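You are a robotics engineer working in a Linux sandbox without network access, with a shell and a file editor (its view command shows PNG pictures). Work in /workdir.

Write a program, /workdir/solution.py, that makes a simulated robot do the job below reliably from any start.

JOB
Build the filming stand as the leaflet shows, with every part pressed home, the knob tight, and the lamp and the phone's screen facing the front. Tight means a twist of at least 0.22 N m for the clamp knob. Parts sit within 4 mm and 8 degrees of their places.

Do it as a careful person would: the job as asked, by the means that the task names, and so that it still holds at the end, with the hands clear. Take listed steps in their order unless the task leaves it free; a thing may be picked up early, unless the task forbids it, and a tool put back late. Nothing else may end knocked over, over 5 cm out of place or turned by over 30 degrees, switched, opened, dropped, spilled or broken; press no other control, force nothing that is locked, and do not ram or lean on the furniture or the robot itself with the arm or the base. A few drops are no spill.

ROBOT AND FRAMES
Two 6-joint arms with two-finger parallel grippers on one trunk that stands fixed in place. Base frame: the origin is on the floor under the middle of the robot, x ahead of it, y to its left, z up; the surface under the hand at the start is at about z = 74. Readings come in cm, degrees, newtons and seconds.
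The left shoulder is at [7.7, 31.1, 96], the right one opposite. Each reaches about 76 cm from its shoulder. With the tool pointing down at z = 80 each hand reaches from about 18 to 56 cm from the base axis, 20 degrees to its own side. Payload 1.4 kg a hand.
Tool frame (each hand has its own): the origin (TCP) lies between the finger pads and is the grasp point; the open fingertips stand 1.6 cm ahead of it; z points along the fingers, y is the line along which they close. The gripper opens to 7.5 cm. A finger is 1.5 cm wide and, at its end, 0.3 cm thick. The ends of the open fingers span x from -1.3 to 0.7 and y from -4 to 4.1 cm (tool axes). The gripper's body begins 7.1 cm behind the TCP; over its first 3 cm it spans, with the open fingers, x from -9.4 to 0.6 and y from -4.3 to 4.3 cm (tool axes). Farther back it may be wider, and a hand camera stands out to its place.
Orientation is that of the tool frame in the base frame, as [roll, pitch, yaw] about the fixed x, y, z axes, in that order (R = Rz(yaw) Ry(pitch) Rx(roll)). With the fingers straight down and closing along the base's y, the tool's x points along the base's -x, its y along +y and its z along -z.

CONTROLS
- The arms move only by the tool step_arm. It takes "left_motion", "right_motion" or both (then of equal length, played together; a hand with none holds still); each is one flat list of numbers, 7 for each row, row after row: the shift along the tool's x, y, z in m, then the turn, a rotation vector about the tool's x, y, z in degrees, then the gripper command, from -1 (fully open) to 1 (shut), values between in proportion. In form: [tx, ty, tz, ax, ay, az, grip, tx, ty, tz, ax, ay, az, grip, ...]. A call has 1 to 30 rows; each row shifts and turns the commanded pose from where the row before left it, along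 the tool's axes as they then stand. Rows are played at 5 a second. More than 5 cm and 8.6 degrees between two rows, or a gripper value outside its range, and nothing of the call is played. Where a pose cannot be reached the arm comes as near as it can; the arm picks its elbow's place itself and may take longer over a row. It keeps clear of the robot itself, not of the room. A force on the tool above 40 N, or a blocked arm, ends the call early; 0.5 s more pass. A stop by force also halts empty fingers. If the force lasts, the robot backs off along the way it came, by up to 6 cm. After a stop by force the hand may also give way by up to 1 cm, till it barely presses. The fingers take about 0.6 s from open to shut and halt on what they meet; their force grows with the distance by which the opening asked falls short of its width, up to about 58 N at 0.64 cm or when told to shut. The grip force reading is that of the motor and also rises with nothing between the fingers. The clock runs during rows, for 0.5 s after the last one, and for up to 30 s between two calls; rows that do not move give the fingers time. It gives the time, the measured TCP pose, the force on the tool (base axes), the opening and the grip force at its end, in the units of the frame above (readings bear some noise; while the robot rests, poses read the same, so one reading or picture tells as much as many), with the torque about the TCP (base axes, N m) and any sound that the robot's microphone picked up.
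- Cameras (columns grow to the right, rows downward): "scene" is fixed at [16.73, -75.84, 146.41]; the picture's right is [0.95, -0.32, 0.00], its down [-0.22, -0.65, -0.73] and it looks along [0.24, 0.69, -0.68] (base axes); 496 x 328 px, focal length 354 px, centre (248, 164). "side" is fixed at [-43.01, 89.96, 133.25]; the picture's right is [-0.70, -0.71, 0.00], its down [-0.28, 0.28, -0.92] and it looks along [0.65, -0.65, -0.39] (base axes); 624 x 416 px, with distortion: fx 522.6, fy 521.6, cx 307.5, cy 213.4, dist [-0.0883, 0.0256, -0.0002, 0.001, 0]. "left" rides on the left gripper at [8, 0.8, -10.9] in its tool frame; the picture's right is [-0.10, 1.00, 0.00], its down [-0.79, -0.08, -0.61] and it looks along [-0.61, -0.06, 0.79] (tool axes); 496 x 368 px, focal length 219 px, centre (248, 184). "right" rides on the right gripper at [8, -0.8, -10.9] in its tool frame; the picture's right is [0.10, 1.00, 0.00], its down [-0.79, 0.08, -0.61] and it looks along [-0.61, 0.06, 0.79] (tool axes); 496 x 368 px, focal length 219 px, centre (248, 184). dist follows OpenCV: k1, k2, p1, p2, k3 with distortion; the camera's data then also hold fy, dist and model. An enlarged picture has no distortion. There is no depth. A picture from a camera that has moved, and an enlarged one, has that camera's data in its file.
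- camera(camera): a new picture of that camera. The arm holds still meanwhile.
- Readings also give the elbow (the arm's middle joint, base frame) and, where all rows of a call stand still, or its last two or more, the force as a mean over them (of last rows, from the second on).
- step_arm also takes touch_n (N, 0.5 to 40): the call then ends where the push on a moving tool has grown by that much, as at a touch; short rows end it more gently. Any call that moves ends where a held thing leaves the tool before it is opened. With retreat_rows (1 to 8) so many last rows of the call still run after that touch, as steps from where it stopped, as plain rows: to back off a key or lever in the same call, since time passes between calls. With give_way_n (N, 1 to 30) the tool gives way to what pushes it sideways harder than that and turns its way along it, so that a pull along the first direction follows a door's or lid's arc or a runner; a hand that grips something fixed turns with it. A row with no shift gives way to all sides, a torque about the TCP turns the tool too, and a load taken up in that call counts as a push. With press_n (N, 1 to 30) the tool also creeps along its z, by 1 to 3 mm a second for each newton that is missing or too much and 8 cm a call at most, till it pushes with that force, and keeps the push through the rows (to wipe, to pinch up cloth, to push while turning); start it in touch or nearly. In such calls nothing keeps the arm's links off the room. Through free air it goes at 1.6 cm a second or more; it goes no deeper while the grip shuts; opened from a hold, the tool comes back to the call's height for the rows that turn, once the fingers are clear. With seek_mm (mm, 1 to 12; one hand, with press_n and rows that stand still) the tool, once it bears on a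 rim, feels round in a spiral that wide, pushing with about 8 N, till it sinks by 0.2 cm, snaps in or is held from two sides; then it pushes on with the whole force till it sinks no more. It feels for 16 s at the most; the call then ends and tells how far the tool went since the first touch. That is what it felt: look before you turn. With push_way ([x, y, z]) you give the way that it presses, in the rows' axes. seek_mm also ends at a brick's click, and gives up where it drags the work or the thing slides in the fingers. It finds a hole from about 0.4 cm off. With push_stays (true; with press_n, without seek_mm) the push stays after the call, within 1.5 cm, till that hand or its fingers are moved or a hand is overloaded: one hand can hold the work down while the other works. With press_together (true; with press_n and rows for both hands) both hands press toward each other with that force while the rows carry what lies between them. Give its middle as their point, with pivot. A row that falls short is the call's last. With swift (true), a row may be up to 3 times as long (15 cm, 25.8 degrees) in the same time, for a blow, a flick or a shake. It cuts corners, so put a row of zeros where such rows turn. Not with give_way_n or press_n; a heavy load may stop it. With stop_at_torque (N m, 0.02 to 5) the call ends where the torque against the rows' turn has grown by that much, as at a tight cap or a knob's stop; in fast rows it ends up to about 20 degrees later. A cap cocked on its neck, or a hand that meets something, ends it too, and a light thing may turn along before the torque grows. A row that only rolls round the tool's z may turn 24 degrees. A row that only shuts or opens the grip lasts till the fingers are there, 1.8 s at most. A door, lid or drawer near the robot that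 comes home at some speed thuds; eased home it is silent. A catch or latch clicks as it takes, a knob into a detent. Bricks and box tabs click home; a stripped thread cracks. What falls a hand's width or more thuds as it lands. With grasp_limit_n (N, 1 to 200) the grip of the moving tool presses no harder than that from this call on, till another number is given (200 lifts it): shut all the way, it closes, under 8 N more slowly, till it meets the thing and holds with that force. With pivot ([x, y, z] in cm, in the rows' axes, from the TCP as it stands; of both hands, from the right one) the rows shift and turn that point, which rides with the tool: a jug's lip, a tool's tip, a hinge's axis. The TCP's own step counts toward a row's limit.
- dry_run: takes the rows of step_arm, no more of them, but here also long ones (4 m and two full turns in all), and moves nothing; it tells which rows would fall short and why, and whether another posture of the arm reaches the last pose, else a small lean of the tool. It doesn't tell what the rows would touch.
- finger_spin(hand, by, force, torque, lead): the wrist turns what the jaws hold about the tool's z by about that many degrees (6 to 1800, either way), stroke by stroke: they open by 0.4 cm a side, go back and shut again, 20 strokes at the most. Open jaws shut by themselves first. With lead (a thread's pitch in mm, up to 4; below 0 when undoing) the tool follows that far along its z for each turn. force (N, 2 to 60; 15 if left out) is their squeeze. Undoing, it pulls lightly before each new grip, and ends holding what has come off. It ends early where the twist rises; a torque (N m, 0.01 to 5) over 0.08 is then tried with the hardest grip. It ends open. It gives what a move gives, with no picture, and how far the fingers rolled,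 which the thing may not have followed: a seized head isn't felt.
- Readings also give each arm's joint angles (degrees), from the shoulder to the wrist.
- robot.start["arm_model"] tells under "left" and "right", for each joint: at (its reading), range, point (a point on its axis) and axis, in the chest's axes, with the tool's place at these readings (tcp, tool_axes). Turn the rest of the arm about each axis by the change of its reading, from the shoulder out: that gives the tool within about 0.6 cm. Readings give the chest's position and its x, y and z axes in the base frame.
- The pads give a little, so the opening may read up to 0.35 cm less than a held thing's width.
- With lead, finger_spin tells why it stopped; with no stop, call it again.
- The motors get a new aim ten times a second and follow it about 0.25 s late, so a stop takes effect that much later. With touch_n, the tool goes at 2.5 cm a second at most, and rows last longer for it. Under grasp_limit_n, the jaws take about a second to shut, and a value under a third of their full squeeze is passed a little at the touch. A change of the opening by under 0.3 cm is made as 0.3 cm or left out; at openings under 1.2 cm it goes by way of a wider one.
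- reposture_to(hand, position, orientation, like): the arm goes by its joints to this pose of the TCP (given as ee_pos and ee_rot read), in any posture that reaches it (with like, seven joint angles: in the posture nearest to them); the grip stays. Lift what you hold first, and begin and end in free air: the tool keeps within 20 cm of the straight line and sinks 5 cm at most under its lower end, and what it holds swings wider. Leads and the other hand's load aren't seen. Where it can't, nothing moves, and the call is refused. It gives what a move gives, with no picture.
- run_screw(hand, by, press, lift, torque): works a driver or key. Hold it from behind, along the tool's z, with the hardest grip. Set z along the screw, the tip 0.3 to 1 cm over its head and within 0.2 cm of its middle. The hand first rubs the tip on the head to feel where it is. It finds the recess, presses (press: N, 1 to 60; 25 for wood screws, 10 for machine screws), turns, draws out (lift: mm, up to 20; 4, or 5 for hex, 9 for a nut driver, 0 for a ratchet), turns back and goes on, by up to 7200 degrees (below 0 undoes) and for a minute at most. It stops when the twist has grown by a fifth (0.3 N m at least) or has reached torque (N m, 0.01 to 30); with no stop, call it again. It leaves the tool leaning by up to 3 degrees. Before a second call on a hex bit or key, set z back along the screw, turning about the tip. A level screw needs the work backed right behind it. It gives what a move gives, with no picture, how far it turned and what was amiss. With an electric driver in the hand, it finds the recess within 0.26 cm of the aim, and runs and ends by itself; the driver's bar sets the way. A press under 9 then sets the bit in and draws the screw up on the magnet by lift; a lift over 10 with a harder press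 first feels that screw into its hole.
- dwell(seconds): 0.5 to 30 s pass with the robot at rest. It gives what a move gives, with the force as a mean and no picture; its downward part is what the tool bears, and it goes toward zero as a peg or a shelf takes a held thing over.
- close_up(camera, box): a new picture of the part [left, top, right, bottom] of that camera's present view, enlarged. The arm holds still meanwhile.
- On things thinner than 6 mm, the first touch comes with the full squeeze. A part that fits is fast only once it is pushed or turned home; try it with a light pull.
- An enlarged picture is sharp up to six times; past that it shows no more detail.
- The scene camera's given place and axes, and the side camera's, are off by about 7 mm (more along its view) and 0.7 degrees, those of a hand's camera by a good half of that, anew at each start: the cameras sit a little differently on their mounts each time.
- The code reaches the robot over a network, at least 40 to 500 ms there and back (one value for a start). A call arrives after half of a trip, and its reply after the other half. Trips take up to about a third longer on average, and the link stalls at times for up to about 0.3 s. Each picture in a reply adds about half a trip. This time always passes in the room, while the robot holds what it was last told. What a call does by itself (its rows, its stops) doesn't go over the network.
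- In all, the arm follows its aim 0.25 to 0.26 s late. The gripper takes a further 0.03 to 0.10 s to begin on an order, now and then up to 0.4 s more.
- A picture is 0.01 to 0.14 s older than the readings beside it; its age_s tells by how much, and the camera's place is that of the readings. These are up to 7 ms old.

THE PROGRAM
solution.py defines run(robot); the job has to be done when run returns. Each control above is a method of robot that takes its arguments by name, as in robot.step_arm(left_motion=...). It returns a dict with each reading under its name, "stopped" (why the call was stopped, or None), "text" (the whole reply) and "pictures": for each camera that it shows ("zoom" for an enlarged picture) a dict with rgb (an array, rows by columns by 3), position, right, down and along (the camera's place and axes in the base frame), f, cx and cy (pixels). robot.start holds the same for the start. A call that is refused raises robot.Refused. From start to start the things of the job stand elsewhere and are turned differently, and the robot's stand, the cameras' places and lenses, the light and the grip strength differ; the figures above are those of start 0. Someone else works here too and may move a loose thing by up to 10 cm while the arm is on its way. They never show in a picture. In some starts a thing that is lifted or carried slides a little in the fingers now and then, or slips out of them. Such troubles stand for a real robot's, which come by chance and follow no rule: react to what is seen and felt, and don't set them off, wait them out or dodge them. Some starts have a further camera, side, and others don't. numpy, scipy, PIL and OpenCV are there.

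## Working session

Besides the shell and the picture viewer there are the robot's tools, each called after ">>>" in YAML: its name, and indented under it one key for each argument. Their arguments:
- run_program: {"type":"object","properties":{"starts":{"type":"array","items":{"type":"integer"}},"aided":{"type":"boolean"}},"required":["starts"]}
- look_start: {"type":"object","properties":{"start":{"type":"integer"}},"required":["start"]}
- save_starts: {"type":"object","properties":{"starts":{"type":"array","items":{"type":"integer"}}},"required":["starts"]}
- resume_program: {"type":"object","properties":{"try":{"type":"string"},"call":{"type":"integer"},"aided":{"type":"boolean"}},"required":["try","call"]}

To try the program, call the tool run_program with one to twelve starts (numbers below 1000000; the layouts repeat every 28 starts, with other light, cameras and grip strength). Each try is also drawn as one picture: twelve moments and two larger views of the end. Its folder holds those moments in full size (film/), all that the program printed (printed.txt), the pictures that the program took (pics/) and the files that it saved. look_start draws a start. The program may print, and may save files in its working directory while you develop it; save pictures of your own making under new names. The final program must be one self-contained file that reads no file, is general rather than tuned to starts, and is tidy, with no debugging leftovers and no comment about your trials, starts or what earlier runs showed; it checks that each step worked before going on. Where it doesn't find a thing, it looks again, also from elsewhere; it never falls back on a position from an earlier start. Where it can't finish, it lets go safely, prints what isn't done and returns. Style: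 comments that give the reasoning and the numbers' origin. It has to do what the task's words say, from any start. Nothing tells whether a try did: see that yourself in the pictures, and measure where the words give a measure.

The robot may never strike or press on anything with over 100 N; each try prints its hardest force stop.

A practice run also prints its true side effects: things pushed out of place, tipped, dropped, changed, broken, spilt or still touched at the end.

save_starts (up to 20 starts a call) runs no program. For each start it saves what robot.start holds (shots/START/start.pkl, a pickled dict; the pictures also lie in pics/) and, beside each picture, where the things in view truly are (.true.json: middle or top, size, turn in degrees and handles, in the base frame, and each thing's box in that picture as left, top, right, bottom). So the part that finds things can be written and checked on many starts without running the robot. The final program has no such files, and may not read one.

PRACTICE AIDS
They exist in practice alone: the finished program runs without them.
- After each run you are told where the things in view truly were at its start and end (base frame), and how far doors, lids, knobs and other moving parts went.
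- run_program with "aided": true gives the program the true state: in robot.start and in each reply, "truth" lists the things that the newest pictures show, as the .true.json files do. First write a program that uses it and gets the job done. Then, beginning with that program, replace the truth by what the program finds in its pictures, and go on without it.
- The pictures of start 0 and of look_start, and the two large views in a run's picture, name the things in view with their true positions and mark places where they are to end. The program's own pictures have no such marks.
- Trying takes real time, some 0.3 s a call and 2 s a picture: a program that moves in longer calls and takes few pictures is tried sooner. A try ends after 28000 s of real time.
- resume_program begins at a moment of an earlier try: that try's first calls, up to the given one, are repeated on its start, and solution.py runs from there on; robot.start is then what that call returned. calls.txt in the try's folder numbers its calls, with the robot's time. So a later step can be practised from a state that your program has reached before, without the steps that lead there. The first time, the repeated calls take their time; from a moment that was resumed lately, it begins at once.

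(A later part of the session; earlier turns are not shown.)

```bash
cd /workdir && cat src/d_parts.py; ls runs/042_start74 | head -20; ls runs/042_start74/film
```

```text
from c_kinematics import *

# --------------------------------------------------------------------------------------
# The kit. Sizes are measured from enlarged pictures, to about 0.2 mm. Each thing's frame has
# its origin in the middle of its underside, z up as it sits in the stand, the front at -y.
# --------------------------------------------------------------------------------------
TABLE, BOARD = 74.0, 74.6  # heights of the table top and of the work board on it
PAD = 0.7                  # the middle of a grip lies this far ahead of the TCP, 0.8 cm from the fingertips


class Kind:
    """A sort of thing: its look, a plainer body for clearance, and how it can rest and be held.

    turns: its symmetry about z. rests: the directions of its own that can point down, of which
    the first few (steady) are safe to put it down on. grips: (middle, closing axis, width, cost).
    """

    def __init__(self, name, solids, body=None, turns=1, rests=(-Z,), steady=1, grips=(), mass=0.03, soft=False):
        self.name, self.turns, self.grips, self.mass, self.soft = name, turns, grips, mass, soft
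        size = np.ptp(np.vstack([s.corners for s in solids]), axis=0).max()
        self.shape, self.body = Shape(solids, 0.12 if size < 30 else 0.5), Shape(body or solids, None)
        self.symmetries = np.array([turn(Z, 360 * k / turns) for k in range(turns)])
        self.rests = [swing(unit(np.array(down, float)), -Z) for down in rests]
        self.rests = [shift(*-apply(R, self.shape.middle)[:2], -apply(R, self.shape.corners)[:, 2].min()) @ R
                      for R in self.rests]
        self.steady = self.rests[:steady]

    def probes(self):
        return surface(self.body.solids, max(0.6, self.body.reach / 9))[0]

    def skin(self):
        return surface(self.body.solids, 0.4)[0]


def both_ways(middle, width, cost=0.0):
    return [(middle, X, width, cost), (middle, Y, width, cost)]


def all_round(height, width):
    return [((0, 0, height), turn(Z, angle)[:3, 0], width, 0.0) for angle in range(0, 180, 15)]


def stand_arm(name, length, colour):
    bar = box(length - 2.89, 1.76, 0, 1.57, colour, ((length + 0.51) / 2, 0))
    return Kind(name, walls((3.39, 3.39), (2.11, 2.11), 0, 2, colour) + bar
                + walls((2.38, 2.38), (1.29, 1.29), 0, 1.99, colour, (length, 0)),
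                box(3.4, 3.4, 0, 2, colour) + bar + box(2.4, 2.4, 0, 2, colour, (length, 0)),
                rests=[-Z, Z, (0.5 / length, 1, 0), (0.5 / length, -1, 0)], steady=4,
                grips=[((0, 0, 1.25), Y, 3.4, 0), ((3.9, 0, 1.15), Y, 1.76, 1.5), ((3.9, 0, 0.8), Z, 1.57, 3),
                       ((length, 0, 1.25), Y, 2.4, 4)])


def holed(wide, deep, holes):
    """A wooden block with the mouths of its holes (x, y, width, depth) drawn on top."""
    return box(wide, deep, 0, 2.2, "wood") + [box(w, d, 2.2, 2.21, "hole", (x, y))[0] for x, y, w, d in holes]


PEG = box(1.19, 1.19, 0, 1.4, "black", radius=0.05)
SOCKET, FRAME = (0, 2.5), (6.8, -3.4)

BASE = Kind("base", box(20, 14, 0, 1.2, "dark", radius=0.2) + walls((3.78, 3.78), (2.1, 2.1), 1.2, 3.4, "dark", SOCKET)
            + walls((3.8, 5.6), (3.2, 5.0), 1.2, 1.79, "dark", FRAME) + box(6.05, 1.82, 1.2, 1.22, "white", (-5.49, -5.4)),
            box(20, 14, 0, 1.2, "dark") + box(3.8, 3.8, 1.2, 3.4, "dark", SOCKET) + box(3.8, 5.6, 1.2, 1.8, "dark", FRAME),
            grips=both_ways((*SOCKET, 2.4), 3.8), mass=1.4)
REMOTE = Kind("shutter remote", box(3.0, 4.8, 0, 1.56, "white", radius=0.28) + lathe([(0.91, 1.56), (0.91, 1.6)], "red"),
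              box(3.0, 4.8, 0, 1.6, "white"), turns=2, rests=[-Z, X, Z], steady=2,
              grips=[((0, 0, 1.55), X, 3.0, 0), ((0, 0, 1.55), Y, 4.8, 0.5), ((0, 0, 1.1), X, 3.0, 0.5)])
COLUMN = Kind("column", box(1.95, 1.95, 0, 2.2, "metal") + box(3.17, 3.17, 2.2, 2.56, "metal")
              + box(1.95, 1.95, 2.56, 13.78, "metal") + lathe([(0.4, 13.78), (0.4, 15.6)], "metal", sides=12),
              box(1.96, 1.96, 0, 15.6, "metal") + box(3.2, 3.2, 2.2, 2.6, "metal"),
              turns=4, rests=[(1, 0, 0.054), -Z], mass=0.15,
              grips=[g for z, cost in ((1.1, 1.5), (4, 0.8), (6, 0.3), (8, 0), (10, 0.2), (12.4, 0.6)) for g in both_ways((0, 0, z), 2.0, cost)])
SLEEVE = Kind("sleeve", walls((3.17, 3.17), (2.11, 2.11), 0, 1.8, "black"), box(3.2, 3.2, 0, 1.8, "black"),
              turns=4, rests=[-Z, X], grips=both_ways((0, 0, 1.2), 3.2))
SHORT_ARM, LONG_ARM = stand_arm("short arm", 7.5, "red"), stand_arm("long arm", 11.5, "blue")
MEDIUM_ARM = stand_arm("medium arm", 8.0, "yellow")
KNOB = Kind("clamp knob", lathe([(1.81, 0), (1.81, 1.79), (1.61, 1.99)], "black")
            + lathe([(0.45, -0.01), (0.45, 0)], "hole", sides=12),
            lathe([(1.87, 0), (1.87, 2.0)], "black", sides=12), turns=24, rests=[-Z, X, Z], steady=2, grips=all_round(1.2, 3.6))
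CRADLE = Kind("cradle", PEG + box(15.6, 1.78, 1.4, 1.73, "light") + walls((15.6, 1.78), (15.0, 1.01), 1.73, 3.39, "light"),
              PEG + box(15.6, 1.8, 1.4, 3.4, "light"), turns=2, rests=[Y, Z], mass=0.05,
              grips=[((x, 0, 2.6), Y, 1.8, (x / 4) ** 2) for x in (0, -2.5, 2.5, -5, 5, -6.8, 6.8)]
              + [((x, 0, 2.4), Z, 2.0, (x / 4) ** 2) for x in (-2.6, 2.6, -3.8, 3.8, -5.5, 5.5)])
LAMP = Kind("lamp", PEG + box(2.18, 2.18, 1.4, 2.0, "black", radius=0.08) + box(6.4, 1.94, 2.0, 6.6, "black", radius=0.3)
            + box(5.8, 0.04, 2.28, 6.29, "led", (0, -0.99)),
            PEG + box(2.2, 2.2, 1.4, 2.0, "black") + box(6.4, 2.0, 2.0, 6.6, "black"),
            rests=[(0, 1, 0.02), (0, -1, 0.02), X, -X, Z], steady=2, mass=0.08,
            grips=[((0, 0, 4.6), Y, 2.0, 0), ((0, 0, 5.5), Y, 2.0, 0.2), ((0, 0, 4.3), X, 6.4, 0.6), ((0, 0, 5.2), X, 6.4, 0.7),
                   ((0, 0, 3.2), X, 6.4, 0.7), ((2.2, 0, 4.3), Z, 4.6, 1.2), ((-2.2, 0, 4.3), Z, 4.6, 1.2), ((0, 0, 1.7), X, 2.2, 1.5)])
MICROPHONE = Kind("microphone", PEG + box(2.2, 2.2, 1.4, 2.59, "black", radius=0.08)
                  + lathe([(0.8, 2.59), (0.8, 5.95), (0.65, 6.1)], "metal"),
                  PEG + box(2.2, 2.2, 1.4, 2.6, "black") + lathe([(0.85, 2.6), (0.85, 6.1)], "metal", sides=8),
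                  turns=4, rests=[(1, 0, 0.088)],
                  grips=both_ways((0, 0, 2.3), 2.2) + both_ways((0, 0, 1.9), 2.2, 0.3) + both_ways((0, 0, 4.0), 1.6, 0.4)
                  + both_ways((0, 0, 5.1), 1.6, 0.6))
PHONE = Kind("phone", box(14.8, 0.88, 0, 7.1, "purple", radius=0.35) + box(14.2, 0.02, 0.22, 6.88, "black", (0, -0.45))
             + box(14.2, 0.02, 0.1, 7.0, "purple", (0, 0.45)),
             box(14.8, 0.9, 0, 7.1, "purple"), rests=[Y, -Y], steady=0, mass=0.19,
             grips=[((x, 0, z), Y, 0.9, (x / 2.5) ** 2 + 0.2 * (z < 5)) for x in (0, -2, 2, -4, 4) for z in (5.4, 4.0)]
             + [((x, y, 3.55), Z, 7.1, 8) for x in (-2.5, 2.5) for y in (-0.5, 0.5)])
WINDSCREEN = Kind("windscreen", lathe([(1.48, 0), (1.645, 0.6), (1.645, 2.8), (1.31, 3.59), (0.59, 4.0)], "orange"),
                  lathe([(1.62, 0), (1.62, 3.2), (1.0, 4.0)], "orange", sides=12), turns=24, rests=[X, -Z], steady=2,
                  grips=all_round(1.3, 3.1) + all_round(2.5, 3.1), mass=0.005, soft=True)
PHONE_BLOCK = Kind("phone block", holed(7, 18, [(-2, 0, 1.06, 15.2), (1.8, 0, 1.36, 1.36)]), box(7, 18, 0, 2.2, "wood"))
# The phone hides much of its block, so at first the two are sought as one.
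PHONE_IN_BLOCK = Kind("phone in its block", PHONE_BLOCK.shape.solids + box(0.88, 14.8, 2.2, 7.55, "phone", (-2, 0), 0.35))
PARTS_BLOCK = Kind("parts block", holed(11, 19, [(-3, 7, 2.16, 2.16), (3, 0, 1.36, 1.36), (-3, -6, 1.36, 1.36)]),
                   box(11, 19, 0, 2.2, "wood"))
LEAFLET = Kind("leaflet", box(42, 0.1, 0, 29.7, "white"), box(44, 2, -1, 30.7, "white"), rests=[(0, 0.5, -0.866)])
WORK_BOARD = Kind("work board", box(84, 35, 0, 0.6, "mat"), turns=2)


# --------------------------------------------------------------------------------------
# The hand, in the tool frame, from the description and from pictures of it.
# --------------------------------------------------------------------------------------
def finger(side, opening, tip=1.33, grow=0.0):
    """Two wedges; the tips close a little ahead of the roots."""
    rings = [[(x, side * y, z) for x, y in ((front + grow, inner), (back - grow, inner),
                                             (front + grow, opening / 2 + thick + grow),
                                             (back - grow, opening / 2 + 0.8 * thick + grow))]
             for z, front, back, thick in ((tip, 0.62, -0.5, 0.29), (-1.2, 0.6, -2.9, 0.76), (-5.6, 0.8, -6.6, 2.39))
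             for inner in [opening / 2 - 0.035 + 0.05 * (1.33 - z) - grow / 2]]
    return [Solid(rings[0] + rings[1], "black"), Solid(rings[1] + rings[2], "black")]


PALM = (box(10.2, 8.8, -9.5, -7.1, "black", (-4.4, 0)) + lathe([(3.2, -19), (3.2, -9.5)], "black", (-4.4, 0), 8)
        + box(9.6, 2.4, -13.0, -11.6, "black", (3.3, 0)) + box(3.6, 4.6, -14.2, -10.4, "black", (9.3, 0)))


@functools.lru_cache(None)
def hand_outline(opening, camera):
    """What the hand hides; its own camera is left out when that camera is the one that looks."""
    roots = box(9.3, opening + 4.9, -7.1, -5.6, "black", (-3.85, 0))
    return Shape(finger(1, opening, 1.42, 0.09) + finger(-1, opening, 1.42, 0.09) + roots + PALM[:4 if camera else 2], None)


def hand_probes():
    """Small balls (x, y, z, radius, side) that cover the shut hand; side says which way a ball goes on opening."""
    tip, wedge = finger(1, 0, 1.5, 0.04)
    root = box(9.3, 2.2, -7.1, -5.6, "black", (-3.85, 1.3))
    rows = [np.c_[points * (1, side, 1), np.full(len(points), radius), np.full(len(points), side)]
            for solids, spacing, radius in (([tip], 0.7, 0.0), ([wedge] + root, 1.6, 0.3))
            for points in [surface(solids, spacing)[0]] for side in (1, -1)]
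    palm = surface([Solid(s.corners - 0.3 * np.sign(s.corners - s.corners.mean(0)), "black") for s in PALM], 1.6)[0]
    return np.vstack(rows + [np.c_[palm, np.full(len(palm), 0.6), np.zeros(len(palm))]])


HAND = hand_probes()


def hand_points(opening):
    """The middles of these balls at one opening, or at each of many."""
    return HAND[:, :3] + np.multiply.outer(np.asarray(opening) / 2, np.outer(HAND[:, 4], Y))


# Larger balls (link, centre, radius) for the whole arm; link 6 is the tool.
ARM_BALLS = ([(1, (0, 0, z), 5.0) for z in (2, 9, 16, 24)] + [(2, (-5.5, 0, z), 4.8) for z in (3, 10, 17, 24)]
             + [(3, (0, 0, 6), 4.8), (3, (-4, 0, 7), 4.0)]
             + [(6, centre, radius) for centre, radius in (((-4.4, 0, -15), 4.0), ((-6, 0, -7), 6.0), ((-2, 0, -7), 6.0),
                                                           ((-1, 0, -1.5), 4.2), ((3, 0, -12.3), 2.0), ((9.3, 0, -12.3), 2.8))])
BALL_RADII = np.array([radius for _, _, radius in ARM_BALLS])
LINK_BALLS = sum(link < 6 for link, _, _ in ARM_BALLS)
FINGER_BALL = LINK_BALLS + 3


def arm_balls(frames):
    return np.stack([frames[..., link, :3, :3] @ np.array(centre, float) + frames[..., link, :3, 3]
                     for link, centre, _ in ARM_BALLS], -2)


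# The beam, the shoulders and the pole, with the margin that the robot keeps from them (found with dry_run).
TRUNK = Shape(box(32.8, 87, 79.3, 85.9, "black") + box(12, 12, 85, 170, "black")
              + [lathe([(6.2, 85), (6.2, 100)], "black", foot(side)[:2], 12)[0] for side in SIDES], None)
calls.txt
cp1023.pkl
cp111.pkl
cp1174.pkl
cp1386.pkl
cp150.pkl
cp1518.pkl
cp1528.pkl
cp1554.pkl
cp1566.pkl
cp1587.pkl
cp187.pkl
cp237.pkl
cp277.pkl
cp321.pkl
cp364.pkl
cp416.pkl
cp461.pkl
cp510.pkl
cp690.pkl
00_0s.png
01_63s.png
02_156s.png
03_256s.png
04_411s.png
05_627s.png
06_966s.png
07_1258s.png
08_1551s.png
09_1813s.png
10_2236s.png
11_2617s.png
```

View /workdir/runs/042_start74/film.png

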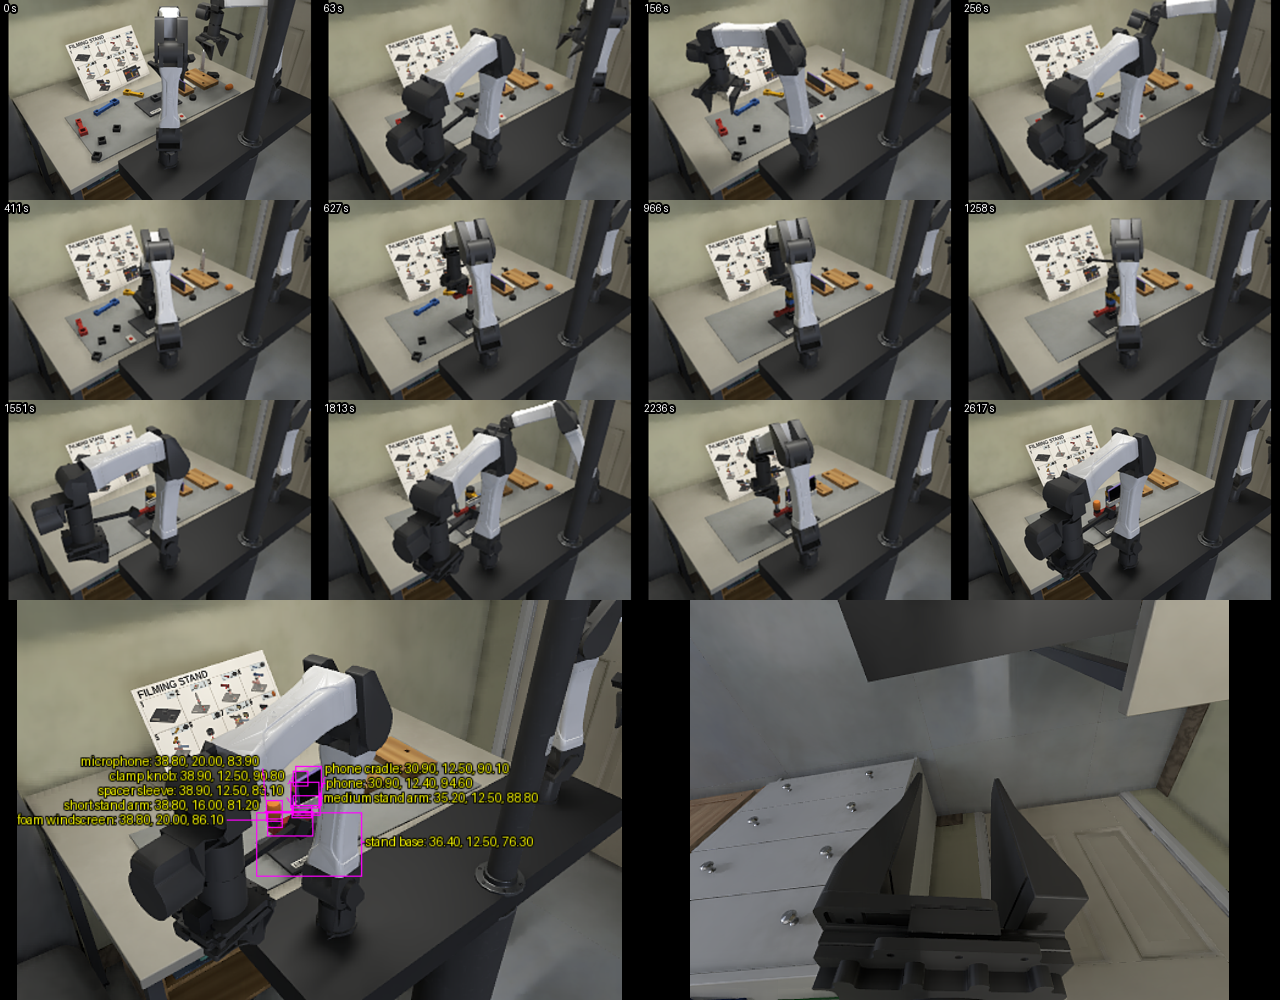

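```bash
cd /workdir && sed -n 1,75p src/h_plan.py; grep -n "phone" runs/042_start70/log.txt | sed -n '/STEP phone/,$p' | sed 's/  */ /g' | cut -c1-170 | head -50
```

```text
from g_bench import *

# --------------------------------------------------------------------------------------
# Choosing how to take a thing up, and how to get it from there into a grasp that suits its
# goal: directly, by passing it to the other hand, or by putting it down somewhere handier.
# Costs are plain numbers: about 1 for an easy move, infinite if blocked or out of reach.
# --------------------------------------------------------------------------------------
BACK, STAND_OFF = 3.5, 9.0  # a hand comes in and leaves along its fingers from this far: at the table, at the other hand
REGRASP, PASS, PUT = 2.5, 1.5, 5.0


class Holds:
    """Tool poses in a thing's frame, each with the width that it grips and a cost."""

    def __init__(self, poses, widths, costs):
        self.poses, self.widths, self.costs = np.array(poses), np.array(widths), np.array(costs, float)

    def __getitem__(self, index):
        return Holds(self.poses[index], self.widths[index], self.costs[index])

    def __len__(self):
        return len(self.poses)

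    def costing(self, costs):
        return Holds(self.poses, self.widths, costs)

    def varied(self, count, kind):
        """Indices of the cheapest few that are unlike each other."""
        order, chosen = np.argsort(self.costs)[:np.isfinite(self.costs).sum()], []
        marks = apply(self.poses, np.array([(0, 0, 0), (0, 0, -4), (3, 0, 0)]))
        while len(order) and len(chosen) < count:
            chosen.append(order[0])
            twins = apply(kind.symmetries, marks[order[0]])
            order = order[np.linalg.norm(marks[order, None] - twins, axis=-1).max(2).min(1) > 0.9]
        return np.array(chosen, int)


@functools.lru_cache(None)
def all_holds(kind):
    """The holds at which only the pads touch a thing."""
    found = []
    for (middle, axis, width, cost), way, angle in itertools.product(kind.grips, (1, -1), range(0, 360, 5)):
        G = shift(*middle) @ swing(Y, way * axis) @ turn(Y, angle) @ shift(z=-PAD)
        points = apply(G @ np.array([shift(z=z) for z in (0.2, -1, -2.5)]), hand_points(width + 0.3))
        if (kind.body.distance(points) - HAND[:, 3]).min() > 0:
            found.append((G, width, cost))
    return Holds(*zip(*found))


def skewed_holds(kind, T, arm):
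    """Pinches at a slant to a thing's faces, within an arm's reach. Pads hold up to some 45 degrees askew."""
    count, plain = 30000, all_holds(kind)
    skews = RANDOM.uniform((-32, 0, -46), (32, 0, 46), (count, 3))
    poses = np.tile(np.eye(4), (count, 1, 1))
    poses[:, :3, :3] = rotations(np.radians(skews))
    poses[:, :3, 3] = PAD * Z + RANDOM.normal(size=(count, 3)) * (0.4, 0, 0.4)
    which = RANDOM.integers(len(plain), size=count)
    poses = plain.poses[which] @ poses @ shift(z=-PAD)
    keep = finite(strain(arm, T @ poses, 2.5))[:4000]
    poses, skews = poses[keep], skews[keep]
    # What lies between the pads sets the width. It must be nearly as wide 0.35 cm in from the fingertips.
    x, y, z = np.moveaxis(apply(inv(poses), kind.skin), -1, 0)
    low, high, inner_low, inner_high = (sign * np.where((np.abs(x) < 0.6) & (z < tip), sign * y, -99).max(1)
                                        for tip in (1.35, 1.0) for sign in (-1, 1))
    poses[:, :3, 3] += poses[:, :3, 1] * ((low + high) / 2)[:, None]
    keep = (inner_low < low + 0.22) & (inner_high > high - 0.22) & (high - low > 0.8) & (high - low < 6.6)
    holds = Holds(poses, high - low + 0.1, 4 + np.abs(skews) @ (0.12, 0, 0.06))[keep]
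    return holds[(kind.body.distance(apply(holds.poses, hand_points(holds.widths + 0.5))) - HAND[:, 3]).min(1, initial=9) > 0]


class Goal:
    """A pose in a parent frame, reached from above.

    The thing enters its parent depth above the pose, after passing over a stud of some height.
    It may be let go up to short above the pose. finish: "press", "turn", or "slide" for
1149:[942 t=1774 cpu=115] STEP phone 
1150: o212 [945] phone sup 0.36 n 146 d [-0.1 0.04 -0.38 -0.05 0.28 0.13] true [51.0, -18.2, 78.6] yaw 180.0 tilt 0 est-true [-0.29 0.01 0.25]
1151: notfound phone 0.07
1152: o213 [947] phone sup 0.68 n 194 d [-0.1 0.11 0.11 0.54 -0.35 0.24] true [51.0, -18.2, 78.6] yaw 180.0 tilt 0 est-true [-0.32 0.01 0.26]
1153: adopt phone 0.18 [ 50.4 -18. 79.1] tilt 2 2 views
1154: o214 [949] phone sup 0.67 n 190 d [ 0.25 -0.22 -0.2 -0.93 -0.91 0.46] true [51.0, -18.2, 78.6] yaw 180.0 tilt 0 est-true [-0.45 0.09 0.36]
1155: adopt phone 0.22 clear [ 50.6 -18.1 78.9] tilt 0 3 views
1156:[949 t=1795 cpu=117] GRASP phone right cost 2.1 slant 25 at [ 50.6 -18.1 78.9] grip [0.3 0. 6.03]
1157: o215 [951] phone sup 0.77 n 159 d [ 0.01 -0.25 -0.28 0.11 0.4 -0.06] true [51.0, -18.2, 78.6] yaw 180.0 tilt 0 est-true [-0.39 0.04 0.26]
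1161: o216 [963] phone sup 0.73 n 148 d [ 0.01 0.06 0.16 0.75 -0.52 0.53] true [51.0, -18.3, 81.1] yaw -180.0 tilt 0 est-true [-0.37 0.17 0.4 ]
1164: o217 [965] phone sup 0.64 n 153 d [ 0.03 0.51 -0.23 1.64 -0.42 -0.7 ] true [30.1, 12.0, 96.7] yaw -91.0 tilt 1 est-true [-0.31 0.3 0.21]
1166: o218 [967] phone sup 0.68 n 155 d [ 0. 0. 0.02 0.08 -0.05 0.05] true [30.0, 11.6, 97.3] yaw -90.0 tilt 2 est-true [-0.3 0.4 0.16]
1180: o219 [968] microphone sup 0.65 n 39 d [-0.11 -0.12 0.07 -0.29 -0.17 0.26] true [38.2, 19.0, 83.9] yaw -88.0 tilt 0 est-true [-0.32 0.12 0.05]
1181: o219 [968] phone sup 0.69 n 236 d [-0. 0.03 0.01 0.2 -0.01 -0. ] true [30.0, 11.6, 97.3] yaw -90.0 tilt 2 est-true [-0.37 0.43 0.15]
1196: o220 [970] microphone sup 0.71 n 47 d [-0.05 -0.03 0.04 0.05 -0.15 0.3 ] true [38.2, 19.0, 83.9] yaw -88.0 tilt 0 est-true [-0.34 0.12 0.05]
1197: o220 [970] phone sup 0.66 n 156 d [-0.01 0. -0.02 0.03 0.01 0.14] true [30.2, 11.5, 96.3] yaw -90.0 tilt 3 est-true [-0.34 0.42 0.19]
1211: o221 [975] microphone sup 0.67 n 48 d [-0.01 0.05 -0.04 0.11 -0.05 0.51] true [38.2, 19.0, 83.9] yaw -88.0 tilt 0 est-true [-0.35 0.11 0.06]
1212: o221 [975] phone sup 0.63 n 22 d [-0.12 0.19 -0.1 -0.02 -0.06 0.07] true [30.4, 11.4, 95.7] yaw -91.0 tilt 3 est-true [-0.63 0.37 0.08]
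1225: o222 [976] microphone sup 0.63 n 47 d [-0.09 -0.33 0.07 0.23 0.45 0.38] true [38.2, 19.0, 83.9] yaw -88.0 tilt 0 est-true [-0.34 0.12 0.05]
1226: o222 [976] phone sup 0.26 n 318 d [-0.35 -1.45 0.41 0.5 0.42 0.23] true [30.4, 11.4, 95.7] yaw -91.0 tilt 3 est-true [-0.63 0.38 0.07]
1239: o223 [977] microphone sup 0.78 n 92 d [-0.15 0.06 -0.06 -0.03 -0.43 0.26] true [38.2, 19.0, 83.9] yaw -88.0 tilt 0 est-true [-0.36 0.12 0.05]
1240: o223 [977] phone sup 0.66 n 256 d [ 0.02 -0.08 0.05 -0.2 -0.05 0.11] true [30.4, 11.4, 95.7] yaw -91.0 tilt 3 est-true [-0.52 0.49 0.07]
1256: o224 [992] microphone sup 0.61 n 38 d [-0.04 -0.11 0.07 0.04 -0.08 0.09] true [38.2, 19.0, 83.9] yaw -88.0 tilt 0 est-true [-0.36 0.11 0.05]
1257: o225 [993] phone sup 0.68 n 155 d [ 0.05 -0.05 0.84 -3.75 -0.26 -0.12] true [30.3, 11.6, 94.5] yaw -90.0 tilt 6 est-true [-0.38 0.34 0.14]
1259:[993 t=1851 cpu=120] GRASP phone left cost 1.1 slant 13 at [29.9 11.9 94.6] grip [-0.12 0. 6.09]
1260: o226 [998] phone sup 0.78 n 228 d [ 0.01 0.02 -0.03 0.36 0.07 -0.17] true [30.3, 11.6, 94.5] yaw -90.0 tilt 6 est-true [-0.38 0.33 0.13]
1277: o227 [1023] microphone sup 0.67 n 16 d [ 0.03 -0.01 -0.07 0.19 -0.2 0.03] true [38.2, 19.0, 83.9] yaw -88.0 tilt 0 est-true [-0.36 0.11 0.05]
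1278: o228 [1024] phone sup 0.70 n 202 d [-0.05 0.12 1.45 -4.61 0.6 0.6 ] true [30.3, 11.6, 94.5] yaw -90.0 tilt 6 est-true [-0.41 0.49 0.7 ]
1280:[1024 t=1903 cpu=120] SAYS Trying again: the phone does not go home.
1281:CHECKPOINT 1027 phone
1282:[1027 t=1908 cpu=120] STEP phone 
1295: o229 [1029] microphone sup 0.70 n 75 d [ 0.03 -0.01 0.01 0.22 -0.03 0.02] true [38.2, 19.0, 83.9] yaw -88.0 tilt 0 est-true [-0.36 0.1 0.05]
1296: o230 [1030] phone sup 0.69 n 187 d [ 0.05 -0.06 -0.13 -2.98 3.41 1.36] true [30.3, 11.6, 94.5] yaw -90.0 tilt 6 est-true [-0.17 0.27 -0.78]
1335: o239 [1080] microphone sup 0.62 n 73 d [ 0.03 0.02 0.03 0.17 -0.08 0.08] true [38.2, 19.0, 83.9] yaw -88.0 tilt 0 est-true [-0.36 0.1 0.05]
1336: o239 [1080] phone sup 0.27 n 109 d [-0.03 -0.03 0. -0.99 -0.96 -0.24] true [30.3, 11.6, 94.5] yaw -90.0 tilt 6 est-true [-0.17 0.26 -0.78]
1352: o240 [1083] microphone sup 0.72 n 108 d [0. 0.01 0.09 0.3 0.02 0.12] true [38.2, 19.0, 83.9] yaw -88.0 tilt 0 est-true [-0.36 0.09 0.08]
1353: o240 [1083] phone sup 0.60 n 11 d [ 0.03 0.01 -0.02 0.43 -0.17 0.45] true [30.3, 11.6, 94.5] yaw -90.0 tilt 6 est-true [-0.16 0.24 -0.8 ]
1368: o241 [1089] microphone sup 0.69 n 27 d [-0.02 -0.03 0.06 -0.03 -0.06 0.08] true [38.2, 19.0, 83.9] yaw -88.0 tilt 0 est-true [-0.36 0.09 0.08]
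1369: o241 [1089] phone sup 0.61 n 232 d [-0.02 0.4 -0.23 -0.78 -2.01 -1.07] true [30.3, 11.6, 94.5] yaw -90.0 tilt 6 est-true [-0.27 0.28 -0.56]
1383: o242 [1090] microphone sup 0.59 n 48 d [-0.02 -0.1 0.02 0.26 -0.03 0.02] true [38.2, 19.0, 83.9] yaw -88.0 tilt 0 est-true [-0.38 0.1 0.08]
1384: o242 [1090] phone sup 0.62 n 107 d [ 0.37 0.94 -0.16 -1.19 -1.42 -0.25] true [30.3, 11.6, 94.5] yaw -90.0 tilt 6 est-true [-0.27 0.3 -0.53]
1398: o243 [1091] microphone sup 0.72 n 142 d [-0.04 0.13 0.09 0.09 -0.2 -0.05] true [38.2, 19.0, 83.9] yaw -88.0 tilt 0 est-true [-0.39 0.11 0.1 ]
1399: o243 [1091] phone sup 0.00 n 0 d [0. 0. 0. 0. 0. 0.] true [30.3, 11.6, 94.5] yaw -90.0 tilt 6 est-true [-0.27 0.3 -0.53]
1416: o244 [1104] microphone sup 0.83 n 100 d [-0.01 0.05 0.04 -0.14 -0.26 -0.27] true [38.2, 19.0, 83.9] yaw -88.0 tilt 0 est-true [-0.39 0.11 0.11]
1417: o244 [1104] phone sup 0.00 n 0 d [0. 0. 0. 0. 0. 0.] true [30.3, 11.6, 94.5] yaw -90.0 tilt 6 est-true [-0.27 0.31 -0.53]
1431: o246 [1108] microphone sup 0.00 n 0 d [0. 0. 0. 0. 0. 0.] true [38.2, 19.0, 83.9] yaw -88.0 tilt 0 est-true [-0.39 0.11 0.11]
1432: o246 [1108] phone sup 0.26 n 48 d [ 0.02 -0.04 -0.05 -0.41 0.03 -0.25] true [30.3, 11.6, 94.5] yaw -90.0 tilt 6 est-true [-0.27 0.31 -0.53]
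1452: o249 [1116] microphone sup 0.00 n 0 d [0. 0. 0. 0. 0. 0.] true [38.2, 19.0, 83.9] yaw -88.0 tilt 0 est-true [-0.39 0.11 0.11]
1453: o249 [1116] phone sup 0.00 n 0 d [0. 0. 0. 0. 0. 0.] true [30.3, 11.6, 94.5] yaw -90.0 tilt 6 est-true [-0.27 0.31 -0.53]
1551: o277 [1237] microphone sup 0.59 n 65 d [-0.01 -0. 0.03 0.01 0.06 -0.04] true [38.2, 19.0, 83.9] yaw -88.0 tilt 0 est-true [-0.39 0.12 0.1 ]
```

```bash
cd /workdir && ./l2 68 | sed -n '1,/STEP shutter/p' | cut -c1-140 | awk '/collected/{n++} n!=4 && n!=5' | head -70
```

```text
runs/042_start68
 adopt work board .00 [40.9 3.1 74.3] tilt 0 1 views
 adopt phone block .45 clear [47.4 -8.1 75.7] tilt 0 12 views
 adopt parts block .39 clear [48. -26.8 75.7] tilt 0 12 views
 [22 t=28 cpu=10] collected; missing ['base', 'long arm', 'medium arm', 'short arm']
 adopt medium arm .31 clear [26.6 .9 75.4] tilt 3 17 views
 [40 t=80 cpu=16] collected; missing ['base', 'long arm', 'short arm']
 adopt base .16 clear [51.1 3.4 76.4] tilt 0 20 views
 [40 t=80 cpu=21] collected; missing ['long arm', 'short arm']
 adopt leaflet .13 clear [71.9 12.4 88.6] tilt 30 20 views
 adopt phone .37 clear [46.6 -8.1 79.] tilt 3 20 views
 adopt clamp knob .27 clear [30.3 -10.2 75.5] tilt 2 20 views
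 adopt cradle .26 clear [73.2 31.8 77.4] tilt 115 20 views
 adopt lamp .25 [43.5 62.8 77.1] tilt 92 20 views
 adopt shutter remote .24 clear [31.4 -35.7 75.4] tilt 1 20 views
 adopt sleeve .16 clear [32.2 19.3 75.7] tilt 3 20 views
 adopt short arm .14 clear [54.8 28.3 75.6] tilt 2 20 views
 adopt long arm .13 clear [46.1 34.1 75.8] tilt 1 20 views
 [132 t=434 cpu=161] collected; missing ['windscreen', 'medium arm', 'phone', 'clamp knob', 'lamp']
 adopt base .40 clear [51.5 3. 76.6] tilt 0 69 views
 adopt long arm .36 clear [46.2 32. 75.8] tilt 0 69 views
 adopt shutter remote .30 clear [32. -35.6 75.6] tilt 0 69 views
 adopt sleeve .29 clear [41.5 43.7 75.8] tilt 1 69 views
 adopt short arm .26 clear [54.8 26.1 75.8] tilt 1 69 views
 adopt microphone .25 clear [34.5 -41.9 75.2] tilt 95 69 views
 adopt lamp .21 [57.7 -59.3 77.2] tilt 90 69 views
 adopt column .20 clear [30.9 -22.8 76.1] tilt 93 69 views
 adopt clamp knob .16 clear [27.9 -54.1 75.9] tilt 40 69 views
 [179 t=623 cpu=247] collected; missing ['windscreen', 'medium arm', 'phone', 'cradle']
[179 t=623 cpu=247] STEP base
 adopt base .33 clear [51.4 2.8 78.3] tilt 0 1 views
 adopt sleeve .46 clear [32.1 18.7 75.9] tilt 0 1 views
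[183 t=663 cpu=249] GRASP sleeve left cost .8 slant 0 at [32.1 18.7 75.9] grip [. . 1.9]
 width 3.13 want 3.2 off [.05 .07 .05 .45 -.05 .24]
 in hand [.02 -.02 .17 .3 .15 .43]
[194 t=689 cpu=251] PUT [36.64 29.12 74.78]
[201 t=703 cpu=251] GRASP base left cost 1.7 slant 25 at [51.4 2.8 78.3] grip [-. 2.2 3.03]
[203 t=709 cpu=252] SAYS Trying again: the base is not where it was.
[206 t=714 cpu=252] STEP base
 adopt base .40 clear [51.9 3.1 76.6] tilt 0 1 views
[208 t=718 cpu=253] GRASP base left cost 1.8 slant 25 at [51.9 3.1 76.6] grip [-. 2.2 3.03]
 width 3.8 want 3.8 off [.01 -.1 -.1 -.46 -.16 .01]
 [223 t=761 cpu=253] dragged off [-.48 -.08 . . . -2.48]
 adopt base .40 clear [36.6 10.4 76.6] tilt 0 1 views
[225 t=765 cpu=254] STEP shutter remote 
```

```bash
cd /workdir && cat src/g_bench.py
```

```text
from f_arm import *

# --------------------------------------------------------------------------------------
# The workplace as a whole: looking at things, and finding a free way among them.
# --------------------------------------------------------------------------------------
SLIP = spread(0.5, 0.05, 0.5, 2, 9, 2)  # how a thing may slide between the pads, in the tool's axes
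NUDGE = spread(0.8, 0.8, 0, 0, 0, 8)    # how a thing may be pushed about on the table
ATTITUDES = np.array([turn(Y, -outward) @ turn(X, sideways) @ turn(Z, yaw) @ turn(Y, 180) for outward in range(-30, 61, 10)
                      for sideways in range(-40, 41, 20) for yaw in range(-90, 91, 30)])


class Bench:
    def __init__(self, robot):
        self.robot, self.room, self.things = robot, Room(), []
        self.belief, self.reserved, self.unseen, self.greys = self.room.belief, [], [], {}
        self.arms = {side: Arm(robot, side, self.room) for side in SIDES}
        self.lenses = robot.start["pictures"]
        self.eyes = {name: self.arms[name].eye if name in SIDES else
                     Frame(self.room, camera_pose(picture), spread(0.9, 0.9, 0.9, 0.9, 0.9, 0.9))
                     for name, picture in self.lenses.items()}

    def add(self, kind, T, cov):
        self.things.append(Thing(kind, self.room, T, cov))
        return self.things[-1]

    @property
    def board(self):
        return next(t for t in self.things if t.kind is WORK_BOARD)

    def all(self, kind):
        return [t for t in self.things if t.kind is kind]

    def standing(self):
        return [t for t in self.things if not isinstance(t.parent, Arm)]

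    def on_table(self, points):
        """Roughly: the table goes on for 20 cm round the board, but for 4 cm only at the robot's side."""
        if not self.all(WORK_BOARD):
            return (np.abs(points[..., :2] - (48, 0)) < (34, 68)).all(-1)
        return (np.abs(apply(inv(self.board.T), points)[..., :2] - (0, 5)) < (62, 30)).all(-1)

    def lay(self, thing):
        """A thing lies loose from now on. What lies on the board goes along if the board is pushed."""
        on_board = (np.abs(apply(inv(self.board.T), thing.middle)[:2]) < (42, 17.5)).all()
        thing.hand_to(self.board if on_board else self.room)

    def loose(self, thing):
        return thing.parent in (self.room, self.board)

    def rides_on(self, thing, other):
        return isinstance(thing, Thing) and (thing.parent is other or self.rides_on(thing.parent, other))

    def other(self, arm):
        return next(a for a in self.arms.values() if a is not arm)

    # ---- looking

    def view(self, name, picture):
        """Wrap a picture with its camera and with what the robot hides in it."""
        arm = self.arms.get(name)
        if arm:
            arm.moved_to(camera_pose(picture) @ inv(arm.mount))
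        covers = [(hand_outline(round(a.width, 1), a is not arm), inv(self.eyes[name].T) @ a.T) for a in self.arms.values()]
        covers += [(TRUNK, inv(self.eyes[name].T))] * (arm is None)
        balls = [ball for a in self.arms.values() if a is not arm
                 for ball in zip(arm_balls(a.frames(a.q))[:LINK_BALLS], BALL_RADII)]
        view = View(picture, self.eyes[name].T, covers, balls)
        view.eye, view.name = self.eyes[name], name
        return view

    def picture(self, name, points=None, margin=1.0):
        """A new picture, enlarged round some points with a margin in cm."""
        lens = View(self.lenses[name], self.eyes[name].T)
        if points is None:
            half, middle = lens.size / 2, lens.size / 2
        else:
            pixels = np.clip(lens.project(points), 0, lens.size)
            near = max(np.linalg.norm(points - lens.camera[:3, 3], axis=1).min(), 5)
            half = np.ptp(pixels, axis=0) / 2 + margin * lens.f / near
            # An enlarged picture is sharp up to six times.
            half = lens.size / 2 * np.clip((half / (lens.size / 2)).max(), 1 / 6, 1)
            middle = np.clip((pixels.min(0) + pixels.max(0)) / 2, half, lens.size - half)
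        corners = [int(round(v)) for v in (*(middle - half), *(middle + half))]
        return self.view(name, self.robot.close_up(camera=name, box=corners)["pictures"]["zoom"])

    def keep(self, view):
        """Pin a view's camera to the room, so that the view stays of use after the arm has moved on."""
        view.eye = Frame(view.eye, np.eye(4), np.zeros((6, 6)))
        view.eye.hand_to(self.room)
        return view

    def hiders(self, *but):
        return [(t.kind.body, t.T) for t in self.things if t not in but and t.kind is not WORK_BOARD]

    def observe(self, view, thing, least=0.35, jump=None):
        """Fit a thing in a view and, if enough of its edges are there, believe it. Returns the fit.

        jump: the covariance of a slip or a push that the thing may or may not have had.
        """
        T, view.camera = thing.T, view.eye.T
        H = thing.jacobian(T[:3, 3]) - view.eye.jacobian(T[:3, 3])
        # However sharp the picture, the shapes and the lens are true to 0.15 mm across, 0.4 % in range.
        # The shape of squashed foam is ten times less sure.
        sight = thing.middle - view.camera[:3, 3]
        floor = spread(0.015, 0.015, 0.015, 0.15, 0.15, 0.15)
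        floor[:3, :3] += (0.004 if thing.shape is thing.kind.shape else 0.04) ** 2 * np.outer(sight, sight)
        prior = self.belief.covariance(H) + floor
        others = [(t.shape, t.T) for t in self.things if t is not thing and t.kind is not WORK_BOARD]
        result = fit([view], [(thing.shape, np.eye(4))], T, prior, others)
        if jump is not None:
            wider = prior + turned(thing.parent.T) @ jump @ turned(thing.parent.T).T
            moved = max((fit([view], [(thing.shape, np.eye(4))], T, wider, others, start, wide=start is None)
                         for start in (result.T, None, None)), key=lambda option: option.support)
            change = between(T, moved.T)
            surprise = change @ inv(prior + moved.cov) @ change
            if moved.support >= least and (moved.support > result.support + 0.07 or
                                           moved.support > result.support - 0.02 and surprise > 25):
                thing.loosen(jump)
                result, prior = moved, wider
        if result.support >= least:
            self.believe(H, T, prior, result, floor)
        return result

    def believe(self, H, T, prior, result, floor):
        self.belief.update(H, result.information, (result.information + inv(prior)) @ between(T, result.T), floor)

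    def rests_like(self, thing, T):
        """A thing has come to rest with the height and the lean of this pose."""
        goal = nudge(thing.T, np.r_[0, 0, T[2, 3] - thing.T[2, 3], rotvec(swing(thing.T[:3, :3] @ T[2, :3], Z)[:3, :3])])
        information = inv(spread(1e3, 1e3, 0.02, 0.1, 0.1, 1e4))
        self.belief.update(thing.jacobian(thing.T[:3, 3]), information, information @ between(thing.T, goal), 0)

    def calibrate_eye(self, arm):
        """Find where the hand's camera truly sits, from the fingers in its picture."""
        fingers = Shape(finger(1, arm.width) + finger(-1, arm.width))
        view = self.picture(arm.side, apply(arm.T, fingers.corners[fingers.corners[:, 2] > -2]), 1.5)
        view.covers = []
        T = arm.T
        H = arm.jacobian(T[:3, 3]) - arm.eye.jacobian(T[:3, 3])
        floor = spread(0.03, 0.02, 0.05, 0.3, 0.3, 0.3)
        prior = self.belief.covariance(H) + floor
        result = fit([view], [(fingers, np.eye(4))], T, prior)
        if result.support > 0.4:
            self.believe(H, T, prior, result, floor)
        return result

    # ---- clearance

    def obstacles(self, *but):
        return [(t.kind.body, t.T) for t in self.standing() if t not in but] + self.unseen

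    def gaps(self, points, radii, obstacles, table=True):
        """For each row of balls: the least distance to the table and the obstacles, up to 4 cm."""
        gap = np.minimum((points[..., 2] - radii - TABLE).min(-1), 4.0) if table else np.full(len(points), 4.0)
        low, high = points.min(-2), points.max(-2)
        for shape, T in obstacles:
            corners = apply(T, shape.corners)
            lower, upper = corners.min(0) - 4 - radii.max(), corners.max(0) + 4 + radii.max()
            rows = np.flatnonzero(((high > lower) & (low < upper)).all(-1))
            row, ball = np.nonzero(((points[rows] > lower) & (points[rows] < upper)).all(-1))
            if len(row):
                np.minimum.at(gap, rows[row], shape.distance(apply(inv(T), points[rows[row], ball])) - radii[ball])
        return gap

    def hand_gaps(self, tools, opening, obstacles):
        return self.gaps(apply(tools, hand_points(opening)), HAND[:, 3], obstacles + [(TRUNK, np.eye(4))])

    def thing_gaps(self, kind, poses, obstacles):
        return self.gaps(apply(poses, kind.probes), np.zeros(len(kind.probes)), obstacles)

    def arm_gaps(self, arm, frames, obstacles, other=True):
        """The links against the things and the trunk, and the whole arm against the other arm."""
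        balls = arm_balls(frames)
        gap = np.minimum(self.gaps(balls[:, :LINK_BALLS], BALL_RADII[:LINK_BALLS], obstacles),
                         (TRUNK.distance(balls[:, 6:LINK_BALLS]) - BALL_RADII[6:LINK_BALLS]).min(-1) + 1)
        if other:
            theirs = arm_balls(self.other(arm).frames(self.other(arm).q))
            apart_by = np.linalg.norm(balls[:, :, None] - theirs, axis=-1) - BALL_RADII[:, None] - BALL_RADII
            gap = np.minimum(gap, apart_by.min((1, 2)) - 3)
        return gap

    def clearance(self, arm, Q, other=True):
        frames = arm.frames(Q)
        obstacles = self.obstacles() + [(t.kind.body, t.T) for t in self.things if other and t.parent is self.other(arm)]
        gap = np.minimum(self.arm_gaps(arm, frames, obstacles, other),
                         self.hand_gaps(frames[:, 6], max(arm.width, arm.opening), obstacles))
        if arm.load:
            gap = np.minimum(gap, self.thing_gaps(arm.load.kind, frames[:, 6] @ arm.load.local, obstacles))
        return gap

    # ---- going places

    def route(self, arm, goal):
        """Joint waypoints to the goal that keep 2 cm clear, or near the ends as clear as these are."""
        ends = np.array([arm.q, goal])
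        tools, end_gaps = arm.frames(ends)[:, 6], self.clearance(arm, ends)

        def lifted(end, height):
            return np.clip(arm.joints(shift(z=max(0, height - tools[end, 2, 3])) @ tools[end]), LOW + 1, HIGH - 1)

        def candidates():
            yield []
            for rise in (3, 6, 9, 13, 17, 22):
                height = tools[:, 2, 3].min() + rise
                yield [lifted(0, height), lifted(1, height)]
            for rise in (2, 5, 9):
                height = tools[:, 2, 3].max() + rise
                yield [lifted(0, height), lifted(1, height)]
            for attempt in range(120):
                up = [lifted(end, tools[end, 2, 3] + RANDOM.uniform(0, 14)) for end in (0, 1)]
                via = (up[0] + up[1]) / 2 + (RANDOM.normal(size=6) * (8, 8, 10, 15, 10, 25) - (0, 8, 5, 0, 0, 0)) * (0.4 + attempt / 70)
                yield [up[0], np.clip(via, LOW + 1, HIGH - 1), up[1]]

        best = -np.inf, None
        for vias in candidates():
            way = np.array([arm.q, *vias, goal])
            marks = np.r_[0, np.cumsum(np.abs(np.diff(way, axis=0)) @ (0.7, 0.6, 0.6, 0.4, 0.3, 0.15) + 1e-6)]
            stops = np.linspace(0, marks[-1], 3 + int(marks[-1] / 2))
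            Q = np.array([np.interp(stops, marks, joint) for joint in way.T]).T
            needed = np.minimum(2.0, np.minimum(end_gaps[0] + 0.08 * stops, end_gaps[1] + 0.08 * stops[::-1]) - 0.25)
            spare = (self.clearance(arm, Q) - needed).min()
            if spare >= 0:
                return Q[1:]
            best = max(best, (spare, Q[1:]), key=lambda option: option[0])
        if best[0] < -1.0:
            raise Trouble(f"no free way for the {arm.side} arm")
        return best[1]

    def go(self, arm, T, speed=1.0):
        goal = arm.joints(T)
        if leeway(goal) < -1:
            raise Trouble(f"out of the {arm.side} arm's reach")
        if not arm.follow(self.route(arm, goal), speed):
            raise Trouble(f"the {arm.side} arm was stopped on its way")

    def park(self, arm):
        """Out to the arm's own side and a little back, where it is in the way of neither the other arm nor the cameras."""
        T = shift(*foot(arm.side)) @ turn(Z, 105 * SIDES[arm.side]) @ shift(19, 0, 4) @ turn(Y, 180)
        if apart(arm.T, T)[0] > 4:
            self.go(arm, T)

    def viewpoints(self, point, distance, avoid):
        """Arms and tool poses from which a hand's camera has a clear sight of a point, the best first."""
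        options = []
        for arm in self.arms.values():
            # The fingers fill the lower half of the picture, so the point goes into the upper half.
            sight = apply(arm.eye.local, distance * unit(Z - 0.38 * Y))
            tools = shift(*point) @ turn(Z, heading(point - foot(arm.side))) @ ATTITUDES @ shift(*-sight)
            Q, rays = arm.joints(tools, True), unit(apply(tools, arm.eye.local[None, :3, 3])[:, 0] - point)
            cost = 10 * (1 - rays[:, 2]) + 5 / np.maximum(leeway(Q), 1) + np.abs(Q - arm.q).max(1) / 100
            for eye in avoid:
                cost += 6 * np.clip((rays @ unit(eye - point) - 0.85) / 0.15, 0, 1)
            good = np.flatnonzero(leeway(Q) > 3)
            options += [(cost[i], arm, tools[i], rays[i]) for i in good[self.clearance(arm, Q[good], False) > 2]]
        for _, arm, T, ray in sorted(options, key=lambda option: option[0]):
            line = point + np.outer(np.arange(5, distance - 5), ray)
            if self.gaps(line[None], np.zeros(len(line)), self.hiders())[0] > 0.7:
                yield arm, T

    def go_look(self, point, distance, avoid=()):
        """Bring a hand's camera over a point, this near if it can, and unlike the eyes to avoid."""
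        for further in (0, 6, 12, 18):
            for arm, T in self.viewpoints(point, distance + further, avoid):
                self.park(self.other(arm))
                self.go(arm, T)
                return arm
        raise Trouble("no place to look from")
```

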